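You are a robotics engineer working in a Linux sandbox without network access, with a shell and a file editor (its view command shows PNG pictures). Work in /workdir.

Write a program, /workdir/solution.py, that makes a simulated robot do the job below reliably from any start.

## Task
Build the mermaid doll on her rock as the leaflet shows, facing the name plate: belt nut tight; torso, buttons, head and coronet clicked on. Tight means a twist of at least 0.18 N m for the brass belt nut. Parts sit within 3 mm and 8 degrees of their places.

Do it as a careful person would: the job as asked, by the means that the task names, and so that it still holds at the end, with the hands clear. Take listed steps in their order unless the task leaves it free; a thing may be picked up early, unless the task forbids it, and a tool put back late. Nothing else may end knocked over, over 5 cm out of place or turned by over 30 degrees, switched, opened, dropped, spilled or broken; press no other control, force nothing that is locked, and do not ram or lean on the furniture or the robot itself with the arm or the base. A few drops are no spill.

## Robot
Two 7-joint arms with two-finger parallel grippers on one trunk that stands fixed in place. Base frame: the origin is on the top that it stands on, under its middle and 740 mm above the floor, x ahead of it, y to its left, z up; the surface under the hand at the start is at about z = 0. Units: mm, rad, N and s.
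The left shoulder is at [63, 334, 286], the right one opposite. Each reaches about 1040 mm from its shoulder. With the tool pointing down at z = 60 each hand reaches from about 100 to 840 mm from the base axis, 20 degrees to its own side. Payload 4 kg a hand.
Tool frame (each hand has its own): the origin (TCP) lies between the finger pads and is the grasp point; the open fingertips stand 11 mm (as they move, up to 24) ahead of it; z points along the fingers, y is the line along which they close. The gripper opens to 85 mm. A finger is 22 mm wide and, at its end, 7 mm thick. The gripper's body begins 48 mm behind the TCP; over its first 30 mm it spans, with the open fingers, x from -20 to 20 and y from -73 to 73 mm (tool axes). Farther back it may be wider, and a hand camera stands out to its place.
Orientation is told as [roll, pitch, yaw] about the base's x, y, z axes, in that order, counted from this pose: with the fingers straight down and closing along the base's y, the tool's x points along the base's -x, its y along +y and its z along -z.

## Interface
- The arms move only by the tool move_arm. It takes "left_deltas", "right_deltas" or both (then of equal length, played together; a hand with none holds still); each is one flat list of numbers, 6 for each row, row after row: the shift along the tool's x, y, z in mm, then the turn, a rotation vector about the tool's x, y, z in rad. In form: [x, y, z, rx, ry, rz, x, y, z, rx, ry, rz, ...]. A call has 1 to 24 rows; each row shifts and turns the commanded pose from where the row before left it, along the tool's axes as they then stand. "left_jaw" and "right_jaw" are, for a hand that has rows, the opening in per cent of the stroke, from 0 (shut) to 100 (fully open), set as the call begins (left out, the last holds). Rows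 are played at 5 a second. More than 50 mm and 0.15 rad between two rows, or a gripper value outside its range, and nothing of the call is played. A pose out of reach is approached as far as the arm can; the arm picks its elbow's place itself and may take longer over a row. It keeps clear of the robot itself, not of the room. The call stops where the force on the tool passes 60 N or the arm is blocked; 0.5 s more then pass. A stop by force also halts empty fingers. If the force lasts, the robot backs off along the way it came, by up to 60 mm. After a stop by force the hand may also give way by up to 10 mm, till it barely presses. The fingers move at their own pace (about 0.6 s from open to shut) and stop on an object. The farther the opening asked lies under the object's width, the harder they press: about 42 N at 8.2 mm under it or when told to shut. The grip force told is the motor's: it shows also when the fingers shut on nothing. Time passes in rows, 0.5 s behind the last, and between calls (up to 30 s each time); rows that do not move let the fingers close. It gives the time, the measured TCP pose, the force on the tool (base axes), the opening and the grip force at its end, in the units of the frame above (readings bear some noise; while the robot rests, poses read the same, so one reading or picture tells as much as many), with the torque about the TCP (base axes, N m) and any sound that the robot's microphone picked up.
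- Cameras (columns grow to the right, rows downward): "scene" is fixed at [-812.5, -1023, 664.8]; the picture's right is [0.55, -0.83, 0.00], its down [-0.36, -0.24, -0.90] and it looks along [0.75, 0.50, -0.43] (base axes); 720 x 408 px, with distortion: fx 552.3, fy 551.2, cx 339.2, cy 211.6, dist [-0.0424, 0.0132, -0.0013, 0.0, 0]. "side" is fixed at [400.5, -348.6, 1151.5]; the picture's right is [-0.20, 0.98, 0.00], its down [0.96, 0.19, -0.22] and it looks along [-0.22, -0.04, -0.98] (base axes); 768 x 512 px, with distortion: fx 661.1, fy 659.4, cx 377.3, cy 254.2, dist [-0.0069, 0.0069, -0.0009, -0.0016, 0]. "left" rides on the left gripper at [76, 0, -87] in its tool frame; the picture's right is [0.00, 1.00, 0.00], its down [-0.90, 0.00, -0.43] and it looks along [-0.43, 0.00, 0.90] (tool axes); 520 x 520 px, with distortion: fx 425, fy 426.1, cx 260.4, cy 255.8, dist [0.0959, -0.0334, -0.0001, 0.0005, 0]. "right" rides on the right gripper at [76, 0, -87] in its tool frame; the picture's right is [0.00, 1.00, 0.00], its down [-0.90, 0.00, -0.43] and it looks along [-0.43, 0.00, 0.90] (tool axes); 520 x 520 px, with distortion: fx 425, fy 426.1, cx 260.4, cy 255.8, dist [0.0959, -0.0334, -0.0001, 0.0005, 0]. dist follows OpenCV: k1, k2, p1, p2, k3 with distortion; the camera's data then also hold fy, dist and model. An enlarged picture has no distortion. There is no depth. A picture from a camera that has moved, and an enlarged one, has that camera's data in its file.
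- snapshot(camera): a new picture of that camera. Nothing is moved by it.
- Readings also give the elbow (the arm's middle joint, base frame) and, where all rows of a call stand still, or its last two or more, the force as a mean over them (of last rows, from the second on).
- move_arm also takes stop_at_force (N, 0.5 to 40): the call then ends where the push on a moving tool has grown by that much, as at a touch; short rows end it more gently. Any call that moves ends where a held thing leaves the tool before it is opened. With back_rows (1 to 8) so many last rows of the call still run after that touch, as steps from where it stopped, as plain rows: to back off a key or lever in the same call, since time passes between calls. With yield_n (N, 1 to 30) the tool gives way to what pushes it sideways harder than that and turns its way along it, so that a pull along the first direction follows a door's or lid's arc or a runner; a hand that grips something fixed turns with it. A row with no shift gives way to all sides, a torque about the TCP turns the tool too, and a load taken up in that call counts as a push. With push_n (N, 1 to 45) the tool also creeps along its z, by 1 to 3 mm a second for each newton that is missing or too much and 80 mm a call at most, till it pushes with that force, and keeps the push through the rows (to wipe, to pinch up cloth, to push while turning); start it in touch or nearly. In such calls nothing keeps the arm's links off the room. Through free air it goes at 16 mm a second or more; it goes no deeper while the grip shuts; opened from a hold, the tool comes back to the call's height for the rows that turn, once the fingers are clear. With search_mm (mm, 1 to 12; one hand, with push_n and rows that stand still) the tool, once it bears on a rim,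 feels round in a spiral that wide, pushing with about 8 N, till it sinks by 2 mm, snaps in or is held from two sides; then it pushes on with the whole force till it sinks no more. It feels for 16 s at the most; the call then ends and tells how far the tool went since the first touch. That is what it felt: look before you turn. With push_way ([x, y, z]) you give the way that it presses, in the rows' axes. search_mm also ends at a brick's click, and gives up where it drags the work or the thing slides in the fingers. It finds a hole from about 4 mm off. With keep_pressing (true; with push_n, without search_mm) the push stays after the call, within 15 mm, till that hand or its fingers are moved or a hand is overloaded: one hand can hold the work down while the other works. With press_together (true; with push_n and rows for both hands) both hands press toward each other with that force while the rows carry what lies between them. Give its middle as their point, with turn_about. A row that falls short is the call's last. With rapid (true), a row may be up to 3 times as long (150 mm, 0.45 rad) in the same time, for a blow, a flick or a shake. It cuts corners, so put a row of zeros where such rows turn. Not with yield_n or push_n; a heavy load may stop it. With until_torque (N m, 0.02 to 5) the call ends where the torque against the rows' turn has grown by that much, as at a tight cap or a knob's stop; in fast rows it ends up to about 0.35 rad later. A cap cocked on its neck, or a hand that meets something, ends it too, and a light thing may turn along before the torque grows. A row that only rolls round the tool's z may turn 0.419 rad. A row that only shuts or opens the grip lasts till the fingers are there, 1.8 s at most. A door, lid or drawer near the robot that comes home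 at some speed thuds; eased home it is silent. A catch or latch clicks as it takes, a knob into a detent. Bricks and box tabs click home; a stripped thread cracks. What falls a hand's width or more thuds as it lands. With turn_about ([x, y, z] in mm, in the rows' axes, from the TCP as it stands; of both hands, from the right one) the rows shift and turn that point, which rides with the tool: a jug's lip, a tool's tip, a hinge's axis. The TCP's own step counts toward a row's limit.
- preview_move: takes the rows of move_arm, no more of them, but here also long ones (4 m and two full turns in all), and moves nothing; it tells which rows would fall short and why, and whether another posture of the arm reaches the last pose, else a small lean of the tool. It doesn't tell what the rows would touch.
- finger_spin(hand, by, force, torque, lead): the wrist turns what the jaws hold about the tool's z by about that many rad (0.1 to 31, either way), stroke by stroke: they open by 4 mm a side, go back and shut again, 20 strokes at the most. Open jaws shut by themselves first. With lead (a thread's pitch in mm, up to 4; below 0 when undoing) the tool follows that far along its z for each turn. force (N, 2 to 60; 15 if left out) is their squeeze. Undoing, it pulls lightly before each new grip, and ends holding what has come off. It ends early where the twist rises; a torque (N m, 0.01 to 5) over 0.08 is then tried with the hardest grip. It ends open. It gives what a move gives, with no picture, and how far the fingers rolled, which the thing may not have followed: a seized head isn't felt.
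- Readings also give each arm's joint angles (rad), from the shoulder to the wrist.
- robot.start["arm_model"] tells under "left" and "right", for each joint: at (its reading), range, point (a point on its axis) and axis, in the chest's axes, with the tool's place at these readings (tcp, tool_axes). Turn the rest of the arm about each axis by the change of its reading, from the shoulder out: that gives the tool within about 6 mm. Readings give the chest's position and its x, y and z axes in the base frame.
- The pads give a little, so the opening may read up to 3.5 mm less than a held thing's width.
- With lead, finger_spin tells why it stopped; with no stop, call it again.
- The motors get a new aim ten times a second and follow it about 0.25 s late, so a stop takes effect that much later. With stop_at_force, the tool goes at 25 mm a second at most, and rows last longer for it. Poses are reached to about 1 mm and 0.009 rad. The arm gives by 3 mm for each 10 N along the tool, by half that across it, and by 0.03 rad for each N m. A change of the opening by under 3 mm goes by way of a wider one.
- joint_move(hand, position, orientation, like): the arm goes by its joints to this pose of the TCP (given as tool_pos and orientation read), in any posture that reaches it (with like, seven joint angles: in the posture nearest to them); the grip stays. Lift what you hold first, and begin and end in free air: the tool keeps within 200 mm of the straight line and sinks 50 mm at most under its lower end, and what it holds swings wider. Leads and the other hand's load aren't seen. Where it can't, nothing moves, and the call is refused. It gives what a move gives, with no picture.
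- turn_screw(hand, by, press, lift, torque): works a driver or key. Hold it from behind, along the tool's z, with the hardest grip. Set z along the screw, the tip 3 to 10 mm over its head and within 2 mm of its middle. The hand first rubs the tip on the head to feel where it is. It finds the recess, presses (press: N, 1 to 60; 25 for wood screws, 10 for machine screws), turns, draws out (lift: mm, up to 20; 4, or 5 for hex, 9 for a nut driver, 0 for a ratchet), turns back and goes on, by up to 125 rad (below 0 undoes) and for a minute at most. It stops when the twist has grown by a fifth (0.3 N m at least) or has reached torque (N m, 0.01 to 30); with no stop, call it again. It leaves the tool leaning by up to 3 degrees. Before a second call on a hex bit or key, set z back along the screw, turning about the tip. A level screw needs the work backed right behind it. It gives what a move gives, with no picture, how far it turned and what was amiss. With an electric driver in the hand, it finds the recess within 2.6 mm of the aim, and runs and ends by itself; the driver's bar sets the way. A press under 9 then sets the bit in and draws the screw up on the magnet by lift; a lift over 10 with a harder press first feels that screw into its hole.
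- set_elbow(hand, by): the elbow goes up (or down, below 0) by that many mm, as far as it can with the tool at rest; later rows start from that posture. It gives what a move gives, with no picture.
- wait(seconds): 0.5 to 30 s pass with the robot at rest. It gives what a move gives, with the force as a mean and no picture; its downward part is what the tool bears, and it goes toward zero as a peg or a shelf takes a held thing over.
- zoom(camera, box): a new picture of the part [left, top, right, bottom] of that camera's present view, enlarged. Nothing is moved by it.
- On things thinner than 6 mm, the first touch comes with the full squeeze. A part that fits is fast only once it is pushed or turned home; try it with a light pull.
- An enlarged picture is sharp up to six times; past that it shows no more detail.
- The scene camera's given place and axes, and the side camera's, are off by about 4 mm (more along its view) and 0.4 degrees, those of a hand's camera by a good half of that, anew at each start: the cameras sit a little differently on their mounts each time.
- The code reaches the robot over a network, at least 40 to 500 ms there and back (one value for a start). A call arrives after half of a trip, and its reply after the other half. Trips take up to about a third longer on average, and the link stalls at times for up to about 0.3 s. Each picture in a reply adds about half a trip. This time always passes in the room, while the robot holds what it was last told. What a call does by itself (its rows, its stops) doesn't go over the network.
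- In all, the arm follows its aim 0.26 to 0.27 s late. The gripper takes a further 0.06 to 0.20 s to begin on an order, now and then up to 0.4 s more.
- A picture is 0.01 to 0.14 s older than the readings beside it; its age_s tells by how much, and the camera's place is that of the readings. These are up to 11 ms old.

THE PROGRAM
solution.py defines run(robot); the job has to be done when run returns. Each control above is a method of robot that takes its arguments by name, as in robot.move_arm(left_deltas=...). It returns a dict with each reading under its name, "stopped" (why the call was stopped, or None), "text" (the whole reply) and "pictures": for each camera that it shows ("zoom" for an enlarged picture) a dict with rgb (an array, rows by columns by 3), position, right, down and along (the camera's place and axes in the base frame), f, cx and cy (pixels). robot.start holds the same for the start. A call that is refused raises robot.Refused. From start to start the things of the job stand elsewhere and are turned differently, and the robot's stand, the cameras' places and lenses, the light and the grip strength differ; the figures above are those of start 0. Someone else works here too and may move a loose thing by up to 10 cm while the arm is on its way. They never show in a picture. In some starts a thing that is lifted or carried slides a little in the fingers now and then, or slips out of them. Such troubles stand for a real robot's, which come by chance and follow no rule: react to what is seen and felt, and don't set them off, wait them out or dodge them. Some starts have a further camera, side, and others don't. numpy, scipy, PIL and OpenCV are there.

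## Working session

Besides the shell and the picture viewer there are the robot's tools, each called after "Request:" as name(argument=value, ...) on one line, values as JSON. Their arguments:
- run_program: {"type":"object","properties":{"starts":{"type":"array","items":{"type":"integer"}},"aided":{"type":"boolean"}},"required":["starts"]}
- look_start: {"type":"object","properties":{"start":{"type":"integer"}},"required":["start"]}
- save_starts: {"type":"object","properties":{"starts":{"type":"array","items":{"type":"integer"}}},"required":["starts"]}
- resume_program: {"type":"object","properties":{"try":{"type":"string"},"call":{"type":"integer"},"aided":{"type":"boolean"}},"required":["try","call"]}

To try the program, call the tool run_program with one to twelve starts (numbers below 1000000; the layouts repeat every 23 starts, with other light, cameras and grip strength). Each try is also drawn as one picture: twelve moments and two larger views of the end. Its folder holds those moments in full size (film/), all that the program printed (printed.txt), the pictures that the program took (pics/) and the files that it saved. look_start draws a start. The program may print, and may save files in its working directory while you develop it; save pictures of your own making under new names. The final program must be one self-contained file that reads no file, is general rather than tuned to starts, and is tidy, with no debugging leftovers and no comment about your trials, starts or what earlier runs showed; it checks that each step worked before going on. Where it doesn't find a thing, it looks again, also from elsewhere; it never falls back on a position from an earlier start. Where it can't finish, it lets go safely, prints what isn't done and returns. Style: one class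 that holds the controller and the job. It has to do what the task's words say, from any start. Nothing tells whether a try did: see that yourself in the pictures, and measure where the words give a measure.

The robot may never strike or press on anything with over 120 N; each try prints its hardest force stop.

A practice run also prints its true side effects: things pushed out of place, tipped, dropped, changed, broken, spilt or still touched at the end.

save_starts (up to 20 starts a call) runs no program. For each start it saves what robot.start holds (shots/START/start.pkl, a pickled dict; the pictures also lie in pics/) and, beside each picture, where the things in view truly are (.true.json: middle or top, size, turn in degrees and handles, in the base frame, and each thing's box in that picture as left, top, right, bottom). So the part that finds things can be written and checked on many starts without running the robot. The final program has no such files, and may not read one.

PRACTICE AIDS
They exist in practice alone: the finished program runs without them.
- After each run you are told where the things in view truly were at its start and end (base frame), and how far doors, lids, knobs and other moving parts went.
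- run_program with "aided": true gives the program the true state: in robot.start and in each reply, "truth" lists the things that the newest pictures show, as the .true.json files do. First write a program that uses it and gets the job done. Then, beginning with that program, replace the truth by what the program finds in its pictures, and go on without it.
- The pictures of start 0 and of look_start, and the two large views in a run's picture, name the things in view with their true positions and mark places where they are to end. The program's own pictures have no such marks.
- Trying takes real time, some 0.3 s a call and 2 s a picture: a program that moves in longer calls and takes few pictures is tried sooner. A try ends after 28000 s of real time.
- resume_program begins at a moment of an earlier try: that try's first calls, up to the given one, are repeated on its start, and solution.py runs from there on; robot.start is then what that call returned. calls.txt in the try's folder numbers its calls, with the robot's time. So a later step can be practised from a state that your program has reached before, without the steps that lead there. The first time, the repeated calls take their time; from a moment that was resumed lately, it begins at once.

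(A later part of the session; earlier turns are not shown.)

```bash
cd /workdir && cat src/00_head.py src/01_robot.py src/02_colours.py src/03_shapes.py src/05_class.py src/10_geometry.py
```

```text
"""Builds the mermaid doll on her rock.

Lengths are in mm and angles in degrees, except where the robot's own calls want radians. Every thing has a frame
with its origin at the foot of its hole or rod, z up and -y toward the name plate. Poses are 4 x 4 arrays.
"""
import itertools
from collections import namedtuple

import cv2
import numpy as np
from scipy.spatial import ConvexHull, cKDTree
from scipy.spatial.transform import Rotation

_LEVEL = (np.arange(240) + 0.5) / 120 - 1
_TURN = np.arange(240) * np.pi * (3 - 5 ** 0.5)
BALL = 1.01 * np.c_[np.sqrt(1 - _LEVEL ** 2) * np.cos(_TURN), np.sqrt(1 - _LEVEL ** 2) * np.sin(_TURN), _LEVEL]
UP = np.array([0.0, 0.0, 1.0])

HANDS = ("left", "right")
SHOULDER = {"left": np.array([60.0, 330.0, 286.0]), "right": np.array([60.0, -330.0, 286.0])}
UPPER_ARM, FOREARM, WRIST = 420.8, 314.3, 309.5
POINTING_DOWN = np.diag([-1.0, 1.0, -1.0, 1.0])
STROKE = 85.0
# The hand camera in the tool's frame, and its lens.
CAMERA = np.array([[0, -0.9028, -0.4301, 75.7], [1, 0, 0, 0], [0, -0.4301, 0.9028, -86.7], [0, 0, 0, 1]])
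PICTURE = 520

# Hue (degrees) and strength against the table's colour, and the spreads across and along the hue.
COLOURS = {
    "red": (32, 0.41, 0.04, 0.08), "weed": (141, 0.30, 0.04, 0.07), "orange": (53, 0.33, 0.03, 0.06),
    "brass": (70, 0.31, 0.03, 0.07), "teal": (-143, 0.30, 0.05, 0.06), "purple": (-70, 0.24, 0.045, 0.055),
    "yellow": (77, 0.32, 0.03, 0.06), "white": (-106, 0.0, 0.02, 0.03), "pink": (-27, 0.14, 0.05, 0.035),
    "green": (146, 0.21, 0.035, 0.045), "blue": (-108, 0.34, 0.045, 0.07), "button": (46, 0.37, 0.03, 0.06),
    "wood": (60, 0.14, 0.02, 0.03), "silver": (-104, 0.02, 0.025, 0.04), "skin": (-108, 0.095, 0.025, 0.03),
    "yarn": (37, 0.60, 0.05, 0.11), "stone": (-110, 0.04, 0.03, 0.04), "gold": (70, 0.31, 0.03, 0.07),
    "iris": (-154, 0.23, 0.05, 0.08), "lips": (26, 0.28, 0.05, 0.11), "rouge": (12, 0.11, 0.04, 0.04),
}

# Colours that stand out by being lighter or darker than what is behind them.
LIGHTER, DARKER = ("white", "silver", "brass", "gold"), ("stone", "brass", "gold")
# How far a ribbed or toothed rim strays from the smooth outline.
ROUGHNESS = {"yellow": 0.9, "white": 0.35, "stone": 1.5, "yarn": 0.5}
# Convex pieces by colour. A lathe is x, y, depth to width, and pairs of radius and height; a tube is a row of
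# x, y, z and radius; blades are a row of heading, foot and length, and one of per cent along, reach and half sizes.
# A piece whose colour is not listed above takes room and hides others, but isn't looked for.
_ARM = [("skin", "lathe", 0, 0, 1, [7.2, 0, 8.2, 2, 8.2, 8.1, 7, 10.1]),
        ("skin", "tube", [-11.8, 0, 2.7, 5.4, -15.7, 0.6, -13, 5.5, -17.7, -0.5, -28.7, 4.9, -17.3, -8.3, -36.6, 4.5,
                          -16.1, -19.4, -43, 3.6]),
        ("skin", "egg", -15, -27.4, -46.5, 3.1, 7.6, 5.4, 0),
        ("fingers", "prism", -57, -45, [-16, -30, -13, -30, -12, -43, -16, -43])]
SHAPES = {
    "rock": [("brass", "lathe", 0, 0, 1, [2.9, 28, 2.9, 151.7, 2, 153.7]),
             ("brass", "lathe", 0, 0, 1, [2, 153.5, 2, 174.8, 1.3, 176.5]),
             ("brass", "mirror", "lathe", 70, -30, 1, [1.9, 28, 1.9, 36.8, 1.3, 38]),
             ("brass", "mirror", "lathe", 72, 22, 1, [1.9, 28, 1.9, 36.8, 1.3, 38]),
             ("plate", "box", -25, 25, -87, -82, 7, 19), ("base", "lathe", 0, 0, 0.765, [111, 0, 112, 15, 101, 28])],
    "boulder": [("stone", "lathe", 0, 0, 0.76, [108, 0, 109, 15, 101, 28])],
    "tray": [("wood", "box", -108.4, 98, -127.5, 118, 0, 8),
             ("post", "box", -39, -30, 85, 94, 8, 76), ("post", "box", 20, 29, 85, 94, 8, 76),
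             ("post", "lathe", 62.7, 0, 1, [5.5, 8, 5.5, 73]), ("post", "lathe", 62.7, 0, 1, [2.3, 73, 2.3, 85]),
             ("post", "lathe", -34.6, 89.5, 1, [3, 76, 3, 88]), ("post", "lathe", 24.4, 89.5, 1, [3, 76, 3, 88])],
    "urchin": [("white", "lathe", 0, 0, 1, [9.8, 0, 14.6, 4.5, 14.9, 9.5, 13.3, 14.9, 9.3, 18.1, 4, 19])],
    "starfish": [("orange", "lathe", 0, 0, 1, [9, 0, 9.2, 4.6, 8.9, 9.1, 6.1, 14]),
                 ("orange", "round", 5, "tube", [9.1, 0, 6.1, 5.3, 18.6, 0, 3.1, 2.5])],
    "seaweed": [("weed", "lathe", 0, 0, 1, [10.5, 0, 10.5, 8.8, 7.3, 14]),
                ("weed", "blades", [17, 13, 55.4, 137, 13, 43.2, 258, 13, 34.2],
                 [0, 1.5, 1.5, 1, 20, 5.4, 3.5, 2, 37, 8.1, 4.6, 2.2, 47, 7.2, 4.6, 2.4, 68, 4.7, 3.8, 1.6,
                  84, 6.7, 2.9, 1.3, 100, 9.2, 1.7, 0.8])],
    "coral": [("red", "lathe", 0, 0, 1, [10.5, 0, 10.5, 8.8, 7.3, 14]),
              ("red", "tube", [0, 0, 14.8, 4.8, 1.2, 0, 29.9, 4, 0, 0, 43.1, 3.4, -2, 0, 57.6, 2.9]),
              ("red", "tube", [1.6, 0, 25.3, 2.6, 8.6, 0, 32.5, 2.6, 10.9, 0, 42.5, 2.1]),
              ("red", "tube", [0.3, 0.4, 42.3, 2.8, 4.7, 7.2, 49.5, 2.6, 5.9, 9.3, 59.8, 2.1]),
              ("red", "tube", [-1.2, 1.1, 31.2, 2.7, -4.4, 7.2, 37.4, 2.8, -5.6, 9.4, 47.8, 2.1]),
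              ("red", "tube", [-0.5, -1.6, 37.7, 3.6, -4.2, -7.1, 42.3, 2.5, -5.4, -9.6, 52.7, 2.1])],
    "fin": [("pink", "lathe", 0, 0, 1, [10.9, 0, 12.8, 2, 13, 8.4, 10.3, 12]),
            ("pink", "egg", 0, -16.8, 5.9, 10.7, 10.6, 5.7, 0),
            ("pink", "mirror", "egg", 21, -41.9, 5.4, 30.5, 15.1, 5, -60)],
    "purple": [("purple", "lathe", 0, 0, 1, [11.5, 0, 13.3, 4, 15.2, 10, 16.1, 16, 16.5, 20.5, 14, 24])],
    "blue": [("blue", "lathe", 0, 0, 1, [15.1, 0, 17.1, 4, 19.2, 10, 20.4, 16, 21, 20.5, 18.7, 24])],
    "teal": [("teal", "lathe", 0, 0, 1, [19.9, 0, 21.5, 4, 23.6, 10, 24.5, 16, 25.1, 20.5, 22.5, 24])],
    "green": [("green", "lathe", 0, 0, 1, [23.7, 0, 25, 4, 26.4, 10, 26.8, 16, 27.1, 20.6, 24.8, 24])],
    "frill": [("yellow", "lathe", 0, 0, 1, [27.8, 0, 28.2, 4.5, 26.7, 8, 24.8, 10])],
    "nut": [("gold", "lathe", 0, 0, 1, [12.7, 0, 14.2, 1, 14.2, 9.5, 12.9, 12])],
    "torso": [("skin", "lathe", 0, 0, 0.8, [13.6, 0, 14.5, 3, 17.6, 32, 18.2, 40, 18, 50, 13.7, 54.3, 8, 55.6]),
              ("skin", "lathe", 0, 0, 1, [7.5, 54, 7.2, 63.9]),
              ("skin", "mirror", "box", 15, 32.2, -5.2, 5.2, 36.7, 43.5),
              ("brass", "mirror", "box", 25.7, 30.4, -2.4, 2.4, 43, 60),
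              ("wood", "lathe", 0, 0, 1, [3.8, 62, 3.8, 78.4, 3.2, 79.6]),
              ("purple", "mirror", "egg", 10, -13.2, 35.7, 7, 2.5, 5.5, 16)],
    "right arm": _ARM,
    "left arm": [(colour, "flip", *entry) for colour, *entry in _ARM],
    "button": [("button", "lathe", 0, 0, 1, [7.6, 0, 7.9, 0.7, 8, 7.4, 6.4, 8.9, 3, 10.3])],
    "necklace": [("silver", "lathe", 0, 0, 1, [10.4, 0, 11.4, 1.2, 11.4, 6.6, 10.4, 7.4]),
                 ("white", "round", 12, "tube", [11.5, 0, 3.9, 2.5])],
    "head": [("skin", "lathe", 0, 0, 1, [9.2, 0, 15.4, 5.8, 19.5, 15.2, 20.4, 25.6, 19.5, 35, 15.4, 42.4, 5, 45]),
             ("skin", "egg", 0, -19.8, 20, 1.8, 2.1, 3, 0), ("lips", "egg", 0, -17.4, 11.3, 4.3, 0.9, 2, 0),
             ("iris", "mirror", "egg", 8.3, -18.8, 25.9, 1.8, 0.5, 2, 24),
             ("rouge", "mirror", "egg", 11.2, -16.2, 17, 3.1, 0.5, 1.8, 35),
             ("brass", "lathe", 0, 0, 1, [2.4, 44, 2.4, 59.1, 1.5, 60.7])],
    "wig": [("yarn", "lathe", 0, 0, 1, [22.7, -8.7, 19.3, -2.5, 15.3, 0.9, 4, 2]),
            ("yarn", "mirror", "arc", -5, 45, 2, [15.3, 0, 23, -8.1, 28, -20, 26.9, -37.2, 23, -37.5, 21, -14]),
            ("yarn", "arc", 45, 135, 4, [16.5, 0, 23.2, -8.3, 28.1, -21.4, 27.5, -53.4, 23, -54.6, 21, -14])],
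    "coronet": [("chrome", "lathe", 0, 0, 1, [9, 0, 9.5, 12]), ("silver", "lathe", 0, 0, 1, [10.4, 11.8, 9.2, 12.8]),
                ("white", "round", 8, "tube", [8.6, 0, 14.2, 1.6])],
}

Match = namedtuple("Match", "pose score mount")
Choice = namedtuple("Choice", "cost hand grip width")
Load = namedtuple("Load", "name pose width")


class Setback(Exception):
    """A step did not go as planned."""


class MermaidBuilder:
    """The controller of both arms and the job."""

    def __init__(self, robot):
        self.robot = robot
        self.readings = dict(robot.start)
        self.shapes = {name: self.shape(entries) for name, entries in SHAPES.items()}
        self.shapes.update({name: self.shapes[part.shape] for name, part in PARTS.items()})
        self.clouds = {name: self.cloud(pieces) for name, pieces in self.shapes.items()}
        self.poses = {}  # the things that are not in a hand
        self.load = dict.fromkeys(HANDS)  # a hand's part and its pose in the tool's frame
        self.missing = {}  # where things were last seen
        self.taken = set()  # the parts that have been in a hand
        self.mounted = []  # the parts on their pegs
        self.fast = set()  # those that have clicked or are tight
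        self.fitted = []  # those that have been checked
        self.room = None  # where the rock first stood, in front of the leaflet
        self.aim = {hand: self.tool(hand) for hand in HANDS}
        self.hand = "left"  # the hand at work; the other one keeps out of its way
        self.mount = {hand: np.eye(4) for hand in HANDS}
        self.white = {}
        self.clicked = False  # whether a click has been heard since this was last cleared
        self.barred = []  # tool poses that an arm failed to reach
    # ------------------------------------------------------------------ geometry

    @staticmethod
    def frame(x=0.0, y=0.0, z=0.0, yaw=0.0, pitch=0.0, roll=0.0):
        """A 4 x 4 pose from a place (mm) and turns (degrees)."""
        (ca, cb, cc), (sa, sb, sc) = (of(np.radians([yaw, pitch, roll])) for of in (np.cos, np.sin))
        return np.array([[ca * cb, ca * sb * sc - sa * cc, ca * sb * cc + sa * sc, x],
                         [sa * cb, sa * sb * sc + ca * cc, sa * sb * cc - ca * sc, y],
                         [-sb, cb * sc, cb * cc, z], [0, 0, 0, 1]])

    @staticmethod
    def twist(step):
        """A 4 x 4 pose from a shift and a rotation vector."""
        pose = np.eye(4)
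        pose[:3, :3] = Rotation.from_rotvec(step[3:]).as_matrix()
        pose[:3, 3] = step[:3]
        return pose

    @staticmethod
    def untwist(pose):
        return np.r_[pose[:3, 3], Rotation.from_matrix(pose[:3, :3]).as_rotvec()]

    @staticmethod
    def carry(pose, points):
        return np.asarray(points, float) @ pose[:3, :3].T + pose[:3, 3]

    @staticmethod
    def shifted(pose, by):
        pose = pose.copy()
        pose[:3, 3] += by
        return pose

    @staticmethod
    def yaw_of(pose):
        return float(np.degrees(np.arctan2(pose[1, 0] - pose[0, 1], pose[0, 0] + pose[1, 1])))

    @staticmethod
    def lean_of(pose):
        return float(np.degrees(np.arccos(np.clip(pose[2, 2], -1, 1))))

    @staticmethod
    def wrap(angle, period=360.0):
        return (angle + period / 2) % period - period / 2

    @classmethod
    def solid(cls, kind, *size):
        """The corner points of the convex pieces that one entry of a shape stands for."""
        if kind == "lathe":
            x, y, depth, profile = size
            radius, height = np.reshape(profile, (-1, 2)).T
            turn = np.linspace(0, 2 * np.pi, 40 if radius.max() > 6 else 16, endpoint=False)
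            return [np.stack([x + np.outer(radius, np.cos(turn)), y + depth * np.outer(radius, np.sin(turn)),
                              np.outer(height, turn * 0 + 1)], -1).reshape(-1, 3)]
        if kind == "arc":
            first, last, count, profile = size
            radius, height = np.reshape(profile, (-1, 2)).T
            turns = np.radians(np.linspace(first, last, count + 1))
            return [np.stack([np.outer(radius, np.cos(turn)), np.outer(radius, np.sin(turn)),
                              np.outer(height, turn * 0 + 1)], -1).reshape(-1, 3)
                    for turn in np.linspace(turns[:-1], turns[1:], 4).T]
        if kind == "box":
            return [np.array(list(itertools.product(size[0:2], size[2:4], size[4:6])), float)]
        if kind == "prism":
            rim = np.reshape(size[2], (-1, 2))
            return [np.vstack([np.c_[rim, np.full(len(rim), z)] for z in size[:2]])]
        if kind == "egg":
            return [cls.carry(cls.frame(*size[:3], size[6]), BALL * size[3:6])]
        if kind == "tube":
            balls = [node[:3] + BALL[::3] * node[3] for node in np.reshape(size[0], (-1, 4))]
            return [np.vstack(pair) for pair in zip(balls, balls[1:])] or balls
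        if kind == "blades":
            turn = np.linspace(0, 2 * np.pi, 12, endpoint=False)
            rings = np.array([[np.c_[out * np.cos(way) + a * np.cos(turn), out * np.sin(way) + b * np.sin(turn),
                                     foot + share / 100 * length + 0 * turn]
                               for share, out, a, b in np.reshape(size[1], (-1, 4))]
                              for way, foot, length in np.reshape(size[0], (-1, 3)) * [np.pi / 180, 1, 1]])
            return list(np.concatenate([rings[:, :-1], rings[:, 1:]], 2).reshape(-1, 24, 3))
        if kind == "round":
            count = size[0]
            return [cls.carry(cls.frame(yaw=360 * k / count), piece)
                    for k in range(count) for piece in cls.solid(*size[1:])]
        sides = {"mirror": (1, -1), "flip": (-1,)}[kind]
        return [piece * [side, 1, 1] for side in sides for piece in cls.solid(*size)]

    @classmethod
    def shape(cls, entries):
        """Convex pieces with their colours, bounding planes and bounding spheres."""
        pieces = []
        for colour, *entry in entries:
            for points in cls.solid(*entry):
                middle = (points.min(0) + points.max(0)) / 2
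                pieces.append(dict(colour=colour, points=points, middle=middle,
                                   radius=np.linalg.norm(points - middle, axis=1).max(),
                                   planes=np.unique(ConvexHull(points).equations.round(4), axis=0)))
        return pieces

    @staticmethod
    def cloud(pieces):
        """Points about 3 mm apart on a shape's surface, and sparser on broad pieces."""
        found = []
        for piece in pieces:
            points = piece["points"]
            pitch = 3.0 if np.median(np.ptp(points, axis=0)) < 80 else 8.0
            corners = points[ConvexHull(points).simplices]
            count = int(np.ceil(np.linalg.norm(corners - np.roll(corners, 1, 1), axis=-1).max() / pitch))
            shares = np.array([(a, b, count - a - b) for a in range(count + 1) for b in range(count + 1 - a)]) / count
            dense = np.vstack([points, np.einsum("sk,tkd->tsd", shares, corners).reshape(-1, 3)])
            found.append(dense[np.unique(np.round(dense / pitch), axis=0, return_index=True)[1]])
        return np.vstack(found)


    def merged(self, origin, poses):
        """One shape, in the frame of origin, from things at these poses."""
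        pieces = []
        for name, pose in poses.items():
            local = np.linalg.inv(origin) @ pose
            pieces += [dict(piece, points=self.carry(local, piece["points"]), middle=self.carry(local, piece["middle"]),
                            planes=piece["planes"] @ np.linalg.inv(local)) for piece in self.shapes[name]]
        return pieces
```

```bash
cd /workdir && cat src/25_look.py src/30_room.py src/40_moves.py
```

```text
    # ------------------------------------------------------------------ pictures

    def table_colour(self, rgb):
        """The commonest colour of a picture that shows mostly table."""
        pixels = cv2.resize(rgb, None, fx=0.25, fy=0.25, interpolation=cv2.INTER_AREA).reshape(-1, 3).astype(float)
        pixels = pixels[pixels.sum(1) > 0.6 * np.percentile(pixels.sum(1), 70)]
        chroma = self.chroma(pixels)
        middle = np.median(chroma, axis=0)
        for radius in (0.04, 0.025, 0.015, 0.015):
            distance = np.linalg.norm(chroma - middle, axis=1)
            near = distance <= max(radius, np.percentile(distance, 10))
            middle = chroma[near].mean(0)
        return np.median(pixels[near], axis=0)

    def make_view(self, hand, picture):
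        """A hand's picture without distortion and with the table's colour as grey, its camera and the fingers in it."""
        rgb, centre = picture["rgb"], np.array([picture["cx"], picture["cy"]])
        if "dist" in picture:
            given = np.array([[picture["f"], 0, centre[0]], [0, picture["fy"], centre[1]], [0, 0, 1]])
            plain = np.array([[picture["f"], 0, centre[0]], [0, picture["f"], centre[1]], [0, 0, 1]])
            grid = cv2.initUndistortRectifyMap(given, np.array(picture["dist"], float), None, plain,
                                               rgb.shape[1::-1], cv2.CV_32FC1)
            rgb = cv2.remap(rgb, *grid, cv2.INTER_CUBIC, borderMode=cv2.BORDER_REPLICATE)
        if hand not in self.white:
            self.white[hand] = self.table_colour(rgb)
        axes = Rotation.from_matrix(np.c_[picture["right"], picture["down"], picture["along"]])
        pose = self.twist(np.r_[picture["position"], axes.as_rotvec()])
        tool = pose @ np.linalg.inv(CAMERA)
        fingers = self.shape([("hand", "box", *box * [1, 1, side, side, 1, 1])
                              for box in self.hand_boxes(self.opening(hand))[:4] for side in (1, -1)])
        pose = pose @ self.mount[hand]
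        return dict(rgb=(rgb / self.white[hand]).astype(np.float32), f=picture["f"], centre=centre, pose=pose,
                    inverse=np.linalg.inv(pose), tool=tool, side=hand, hand=[(fingers, tool)], blurred={})

    def snapshot(self, hand):
        return self.make_view(hand, self.call("snapshot", camera=hand)["pictures"][hand])

    def close_up(self, hand, points, margin):
        """An enlarged picture of these points with a margin (mm) round them."""
        lens = self.robot.start["pictures"][hand]
        seen = self.carry(np.linalg.inv(self.tool(hand) @ CAMERA @ self.mount[hand]), points)
        depth = np.maximum(seen[:, 2:], 60)
        flat = seen[:, :2] / depth
        flat *= 1 + lens["dist"][0] * np.minimum((flat ** 2).sum(1, keepdims=True), 0.5)
        pixels, rim = flat * lens["f"] + [lens["cx"], lens["cy"]], margin * lens["f"] / depth
        low, high = np.clip([(pixels - rim).min(0), (pixels + rim).max(0)], 0, PICTURE)
        half = np.clip((high - low).max() / 2, PICTURE / 12, PICTURE / 2 - 1)
        middle = np.clip((low + high) / 2, half + 0.5, PICTURE - half - 0.5)
        box = np.r_[middle - half, middle + half].tolist()
        return self.make_view(hand, self.call("zoom", camera=hand, box=box)["pictures"]["zoom"])

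    def viewpoints(self, hand, point, distance, tilts):
        """Free poses of a hand that show a point from this distance: what each costs, its tilt and the pose."""
        points, found = self.obstacles(), []
        for tilt, heading in itertools.product(tilts, range(0, 360, 20)):
            pose = self.frame(yaw=heading, pitch=-tilt) @ POINTING_DOWN
            pose = self.shifted(pose, point - self.carry(pose @ CAMERA, [0, -0.08 * distance, distance]))
            if self.gap(hand, pose, STROKE, points, 1) > 20 and not self.is_barred(hand, pose):
                found.append((self.strain(hand, pose), tilt, pose))
        return found

    def is_hidden(self, point, eye, without):
        """Whether a known thing lies between an eye and a point."""
        way, points = (eye - point) / np.linalg.norm(eye - point), self.obstacles(without) - point
        along = points @ way
        return ((along > 20) & (np.linalg.norm(points - along[:, None] * way, axis=1) < 12)).any()

    def go_and_see(self, hand, point, distance, tilts, name=None):
        """Bring a hand to the handiest pose that shows a point; with a name, the way to that part should be open."""
        now, found = np.linalg.inv(self.aim[hand]), []
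        for k, (cost, tilt, pose) in enumerate(self.viewpoints(hand, point, distance, tilts)):
            cost += 0.2 * abs(tilt - tilts[0]) + 3 * np.linalg.norm(self.untwist(now @ pose)[3:])
            found.append((cost + 15 * bool(name and self.is_hidden(point, (pose @ CAMERA)[:3, 3], name)), k, pose))
        if not found:
            raise Setback("the %s hand has no view of that place" % hand)
        self.use(hand)
        self.travel(hand, min(found)[2], None if self.load[hand] else STROKE)

    def company(self, view, *without):
        """The shapes and poses of the known things in a view."""
        poses, load, found = dict(self.poses), self.load[view["side"]], []
        if load:
            poses[load.name] = view["tool"] @ load.pose
        for name, pose in poses.items():
            pixels = self.project(view, self.carry(pose, self.clouds[name]))
            if name not in without and (pixels.max(0) > -20).all() and (pixels.min(0) < PICTURE + 20).all():
                found.append((self.shapes[name], pose))
        return found

    def middle(self, name, pose):
        return self.carry(pose, (self.clouds[name].min(0) + self.clouds[name].max(0)) / 2)

    def turned(self, pose, turn):
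        """A pose turned about the vertical through its origin."""
        return self.shifted(self.frame(yaw=turn) @ self.shifted(pose, -pose[:3, 3]), pose[:3, 3])

    def upright(self, pose):
        return self.frame(*pose[:3, 3], self.yaw_of(pose))

    def is_tipped(self, pose):
        return self.lean_of(pose) > TIPPED

    @staticmethod
    def best(matches):
        return max(matches, key=lambda match: match.score)
    # ------------------------------------------------------------------ the arm's reach and the room it needs

    def posture(self, hand, pose, spare=0):
        """Joint angles (radians) with the elbow up, or None where the pose is out of reach; spare keeps a reserve."""
        reach = pose[:3, 3] - WRIST * pose[:3, 2] - SHOULDER[hand]
        length, out = np.linalg.norm(reach), np.hypot(*reach[:2])
        if not 248 + 16 * spare < length < 728 - 12 * spare or out < 105 + 15 * spare:
            return None
        bend = np.arccos((length ** 2 - UPPER_ARM ** 2 - FOREARM ** 2) / (2 * UPPER_ARM * FOREARM))
        swing = np.arctan2(reach[1], reach[0])
        lift = np.arctan2(out, reach[2]) - np.arctan2(FOREARM * np.sin(bend), UPPER_ARM + FOREARM * np.cos(bend))
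        rest = self.frame(yaw=np.degrees(swing), pitch=np.degrees(lift + bend))[:3, :3].T @ pose[:3, :3] * [-1, -1, 1]
        if abs(rest[1, 2]) < 0.03:
            wrist = 0.0, np.arctan2(rest[0, 2], rest[2, 2]), np.arctan2(-rest[1, 0], rest[1, 1])
        else:
            wrist = -np.arctan2(rest[1, 2], rest[0, 2]), np.arccos(rest[2, 2]), -np.arctan2(rest[2, 1], -rest[2, 0])
        if (np.abs([swing, *wrist]) > np.array([2.7, 2.1, 2.03, 3.0]) - 0.08 * spare).any():
            return None
        angles = np.array([swing, lift, 0, bend, *wrist])
        return angles * ([-1, 1, -1, 1, -1, 1, -1] if hand == "left" else 1)

    def chain(self, hand, angles):
        """The elbow's place and the tool's pose at these joint angles."""
        q = np.degrees(angles) * ([-1, 1, -1, 1, -1, 1, -1] if hand == "left" else 1)
        elbow = self.frame(*SHOULDER[hand], q[0], q[1]) @ self.frame(0, 0, UPPER_ARM, -q[2], q[3])
        return elbow[:3, 3], elbow @ self.frame(0, 0, FOREARM, -q[4], q[5]) @ self.frame(0, 0, WRIST, 180 - q[6])

    @staticmethod
    def fingertip(opening):
        """How far the fingertips stand ahead of the TCP."""
        return np.sqrt(57.15 ** 2 - (opening / 2 - 5.5) ** 2) - 32.55

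    def hand_boxes(self, opening):
        """The +y half of the hand as boxes in the tool's frame: pad, finger, links, palm, plug, camera."""
        tip, half = self.fingertip(opening), opening / 2
        return np.array([
            [-11, 11, half, half + 7, tip - 38, tip], [-9, 9, half + 7, half + 14, tip - 38, tip - 5],
            [-19, 19, half + 1, half + 33, tip - 56, tip - 37], [-20, 20, 0.6 * half + 2, half + 40, -60, tip - 56],
            [-20, 20, 0, 30, -95, -48], [-20, 20, 0, 73, -95, -60], [-56, -37, 0, 18, -120, -81],
            [63, 96, 0, 14, -117, -81], [36, 70, 0, 5, -126, -100], [30, 78, 0, 45, -160, -135]])

    def hand_gap(self, pose, opening, points):
        """The least distance of points from the hand and the wrist."""
        local = (points - pose[:3, 3]) @ pose[:3, :3]
        out = np.hypot(local[:, 0], local[:, 1])
        near = (out < 130) & (local[:, 2] < 55)
        local, out = local[near], out[near]
        if not len(local):
            return 30.0
        local[:, 1] = np.abs(local[:, 1])
        boxes = self.hand_boxes(opening)
        beyond = np.maximum(boxes[:, ::2] - local[:, None], local[:, None] - boxes[:, 1::2])
        gap = (np.linalg.norm(np.maximum(beyond, 0), axis=-1) + np.minimum(beyond.max(-1), 0)).min()
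        for radius, first, last in ((38, -200, -92), (55, -370, -200)):
            along = np.maximum(np.maximum(first - local[:, 2], local[:, 2] - last), 0)
            gap = min(gap, np.hypot(np.maximum(out - radius, 0), along).min())
        return min(gap, 30.0)

    def hand_corners(self, pose, opening):
        half = np.array([corner for box in self.hand_boxes(opening) for corner in itertools.product(*box.reshape(3, 2))])
        wrist = [(x, y, z) for x in (-45, 45) for y in (-45, 45) for z in (-200, -280, -360)]
        return self.carry(pose, np.vstack([half, half * [1, -1, 1], wrist]))

    def obstacles(self, *without):
        """Points on the known things that aren't in a hand; a lost doll counts where it was last seen."""
        poses = {name: self.missing[name] for name in ("rock", *self.mounted) if name in self.missing}
        return np.vstack([np.zeros((0, 3))] + [self.carry(pose, self.clouds[name])
                                               for name, pose in {**poses, **self.poses}.items() if name not in without])

    def room_gap(self, corners):
        """The least distance from the robot's columns, the leaflets and wall behind the rock, and the other kit."""
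        gaps = [np.hypot(*(corners[:, :2] - shoulder[:2]).T) - 62 + np.maximum(corners[:, 2] - 400, 0)
                for shoulder in SHOULDER.values()]
        gaps.append(np.hypot(*corners[:, :2].T) - 72 + np.clip(corners[:, 2] - 150, 0, 25))
        if self.room is not None:
            across, back, height = self.carry(np.linalg.inv(self.room), corners).T
            for foot, aside in ((212, np.abs(across) - 225), (160, across + 470)):
                gaps.append(np.maximum.reduce([0.87 * (foot + 0.56 * height - back), height - 275, aside]))
            gaps += [np.maximum(across + 415, height - 35), 398 - back]
        return min(gap.min() for gap in gaps)

    def gap(self, hand, pose, opening, points, spare=0):
        """The free room round a hand; there is none where the arm can't hold that pose."""
        angles = self.posture(hand, pose, spare)
        if angles is None:
            return -np.inf
        corners = self.hand_corners(pose, opening)
        lowest = corners[:, 2].min() + 0.5
        if lowest < 0:
            return -np.inf
        wrist = self.carry(pose, [0, 0, -WRIST])
        forearm, high = self.chain(hand, angles)[0] - wrist, points[points[:, 2] > wrist[2] - 80] - wrist
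        off = high - np.clip(high @ forearm / FOREARM ** 2, 0, 1)[:, None] * forearm
        return min(self.room_gap(corners) - 5 * spare, self.hand_gap(pose, opening, points[points[:, 2] > lowest]),
                   np.linalg.norm(off, axis=1).min(initial=np.inf) - 55)

    # ------------------------------------------------------------------ moving

    def call(self, control, **arguments):
        reply = getattr(self.robot, control)(**arguments)
        self.readings.update(reply)
        self.clicked |= any(sound in str(reply.get("heard")) for sound in ("snap", "click"))
        return reply

    def tool(self, hand):
        turn = Rotation.from_euler("xyz", self.readings[hand + "_orientation"]).as_rotvec()
        return self.twist(np.r_[self.readings[hand + "_tool_pos"], turn]) @ POINTING_DOWN

    def opening(self, hand):
        return float(np.clip(self.readings[hand + "_opening"], 0, STROKE))

    def force(self, hand):
        return np.array(self.readings[hand + "_wrist_force"], float)

    def line(self, start, goal, step, turn=0.14):
        """Evenly spaced poses from start to goal, both included."""
        spin = self.untwist(np.linalg.inv(start) @ goal)[3:]
        shift = goal[:3, 3] - start[:3, 3]
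        count = max(1, int(np.ceil(max(np.linalg.norm(shift) / step, np.linalg.norm(spin) / turn))))
        return [self.shifted(start @ self.twist(np.r_[0, 0, 0, spin * share]), shift * share)
                for share in np.linspace(0, 1, count + 1)]

    def move(self, hand, *goals, step=45.0, opening=None, rest=0, **options):
        """Go along straight lines through the goals, in rows of one length or one for each goal."""
        poses = [self.aim[hand]]
        for goal, length in zip(goals, np.broadcast_to(step, len(goals))):
            poses += self.line(poses[-1], goal, length)[1:]
        rows = [self.untwist(np.linalg.inv(a) @ b) for a, b in zip(poses, poses[1:])] + [np.zeros(6)] * rest
        if opening is not None:
            options[hand + "_jaw"] = float(np.clip(100 * opening / STROKE, 0, 100))
        while True:
            reply = self.call("move_arm", **{hand + "_deltas": np.ravel(rows[:24]).tolist()}, **options)
            rows = rows[24:]
            if reply["stopped"] or not rows:
                break
        self.aim[hand] = self.tool(hand) if reply["stopped"] else poses[-1]
        return reply

    def jaws(self, hand, opening):
        self.move(hand, opening=opening, rest=1)

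    def rise(self, hand, by, **options):
        return self.move(hand, self.shifted(self.aim[hand], UP * by), **options)

    def is_free(self, hand, poses, opening, points, margin=12.0):
        """Whether the hand and its load keep clear of everything at these poses."""
        for pose in poses:
            if self.gap(hand, pose, opening, points) < margin:
                return False
            if self.load[hand]:
                load = self.carry(pose @ self.load[hand].pose, self.clouds[self.load[hand].name])
                inside = ((points > load.min(0) - margin) & (points < load.max(0) + margin)).all(1)
                if inside.any() or load[:, 2].min() < min(margin, 12):
                    return False
        angles = np.array([self.posture(hand, pose) for pose in poses])
        return len(poses) < 2 or np.abs(np.diff(angles, axis=0)).max() < 1.0

    def is_upright(self, hand):
        """Whether the arm stands near the elbow-up posture that the plans count on."""
        angles = self.posture(hand, self.tool(hand))
        now = np.array(self.readings[hand + "_joint angles"])
        return angles is not None and np.abs(angles - now).max() < 0.6

    def above(self, hand, pose, height, opening, points):
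        """Free ways from a pose up to the travelling height, the straightest first."""
        inward = np.r_[SHOULDER[hand][:2] - (pose[:2, 3] - WRIST * pose[:2, 2]), 0]
        inward /= np.linalg.norm(inward)
        rise = UP * max(height - pose[2, 3], 0)
        for pull in (0, 80, -70, 170, 280, -140):
            for first in (0, 0.3, 0.7) if pull else (0,):
                way = [self.shifted(pose, rise * first), self.shifted(pose, rise + inward * pull)]
                poses = self.line(pose, way[0], 30)[1:] + self.line(*way, 30)[1:]
                if self.is_free(hand, poses, opening, points, 3.0):
                    yield way[0 if first else 1:]
                    break

    def swing_is_free(self, hand, first, last, opening):
        """Whether the straight way between two postures keeps off the room."""
        poses = [self.chain(hand, angles)[1] for angles in np.linspace(first, last, 14)[1:]]
        return all(self.room_gap(self.hand_corners(pose, opening)) > 6 for pose in poses)

    def route(self, hand, goal, opening, points):
        """The ways up from where the hand is and from its goal, between whose ends the arm may swing."""
        start = self.aim[hand]
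        hang = 30 + (-self.clouds[self.load[hand].name][:, 2].min() if self.load[hand] else 0)
        height = max(points[:, 2].max(initial=0) + hang + 65, 380 if self.room is None else 290)
        for level in (height, height + 70):
            rises = list(self.above(hand, start, level, opening, points))
            for fall in self.above(hand, goal, level, opening, points):
                last = self.posture(hand, fall[-1])
                if not rises:
                    return [self.shifted(start, UP * max(level - start[2, 3], 0))], fall
                for rise in rises:
                    if self.swing_is_free(hand, self.posture(hand, rise[-1]), last, opening):
                        return rise, fall
        self.barred.append((hand, goal))
        raise Setback("there is no free way for the %s hand" % hand)

    def straight_way(self, hand, goal, opening, points):
        """Goals that lead straight to a pose or over what lies between, if that keeps the arm in its posture."""
        start, last = self.aim[hand], self.posture(hand, goal)
        if not self.is_upright(hand) or last is None:
            return None
        change = np.abs(last - self.readings[hand + "_joint angles"])
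        if change[0] > 0.9 or np.linalg.norm(self.untwist(np.linalg.inv(start) @ goal)[3:]) > 1.9:
            return None
        openings = [opening] if self.load[hand] else [opening, opening / 2, 0]
        if all(self.is_free(hand, self.line(start, goal, 15)[1:], each, points, 15) for each in openings):
            return [goal]
        for height in max(start[2, 3], goal[2, 3]) + np.arange(0, 200, 45):
            first, second = (self.shifted(end, UP * (height - end[2, 3])) for end in (start, goal))
            if (all(self.is_free(hand, self.line(first, second, 20), each, points, 25) for each in openings)
                    and self.is_free(hand, self.line(start, first, 20)[1:], self.opening(hand), points, 2)
                    and self.is_free(hand, self.line(second, goal, 20), opening, points, 2)):
                return [first, second, goal]
        return None

    def swing(self, hand, goal):
        """Go by the joints to a pose, or to one above it where the robot finds no way."""
        for pose in (self.shifted(goal, UP * height) for height in (0, 80, 160)):
            angles = self.posture(hand, pose)
            if angles is None:
                continue
            orientation = Rotation.from_matrix((pose @ POINTING_DOWN)[:3, :3]).as_euler("xyz")
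            try:
                self.check(self.call("joint_move", hand=hand, position=pose[:3, 3].tolist(),
                                     orientation=orientation.tolist(), like=angles.tolist()))
            except self.robot.Refused:
                continue
            self.aim[hand] = pose
            return
        raise Setback("the %s arm finds no way there" % hand)

    def travel(self, hand, goal, opening=None):
        """Take a hand through free air: along straight lines if it can, else by its joints, high over everything."""
        points = self.obstacles()
        wide = max(self.opening(hand), opening or 0)
        way = self.straight_way(hand, goal, wide, points)
        if way is None:
            rise, fall = self.route(hand, goal, wide, points)
            if np.linalg.norm(rise[-1][:3, 3] - self.aim[hand][:3, 3]) > 5:
                self.check(self.move(hand, *rise))
            self.swing(hand, fall[-1])
            way = fall[::-1] + [goal]
        elif len(way) > 1 and opening is not None and abs(opening - self.opening(hand)) > 3:
            self.check(self.move(hand, way.pop(0)))
        self.arrive(hand, goal, self.move(hand, *way, opening=opening, rest=2))

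    def check(self, reply):
        if reply["stopped"]:
            raise Setback("a move was stopped: %s" % reply["stopped"])

    def arrive(self, hand, goal, reply):
        """Make sure that a hand has got to its goal."""
        self.check(reply)
        for _ in range(2):
            miss = self.untwist(np.linalg.inv(self.tool(hand)) @ goal)
            if np.linalg.norm(miss[:3]) < 6 and np.linalg.norm(miss[3:]) < 0.04:
                return
            self.aim[hand] = self.tool(hand)
            self.check(self.move(hand, goal, step=5, stop_at_force=10, rest=2))
        self.aim[hand] = self.tool(hand)
        self.barred.append((hand, goal))
        raise Setback("the %s hand fell short" % hand)

    def park(self, hand):
        """Fold an arm away on its own side."""
        side = 1 if hand == "left" else -1
        goal = self.frame(*SHOULDER[hand][:2], 430, side * 105) @ self.frame(270, yaw=180) @ POINTING_DOWN
        if np.linalg.norm(self.tool(hand)[:3, 3] - goal[:3, 3]) > 30:
            self.travel(hand, goal, None if self.load[hand] else STROKE)

    def use(self, hand):
        self.park("right" if hand == "left" else "left")
        self.hand = hand
```

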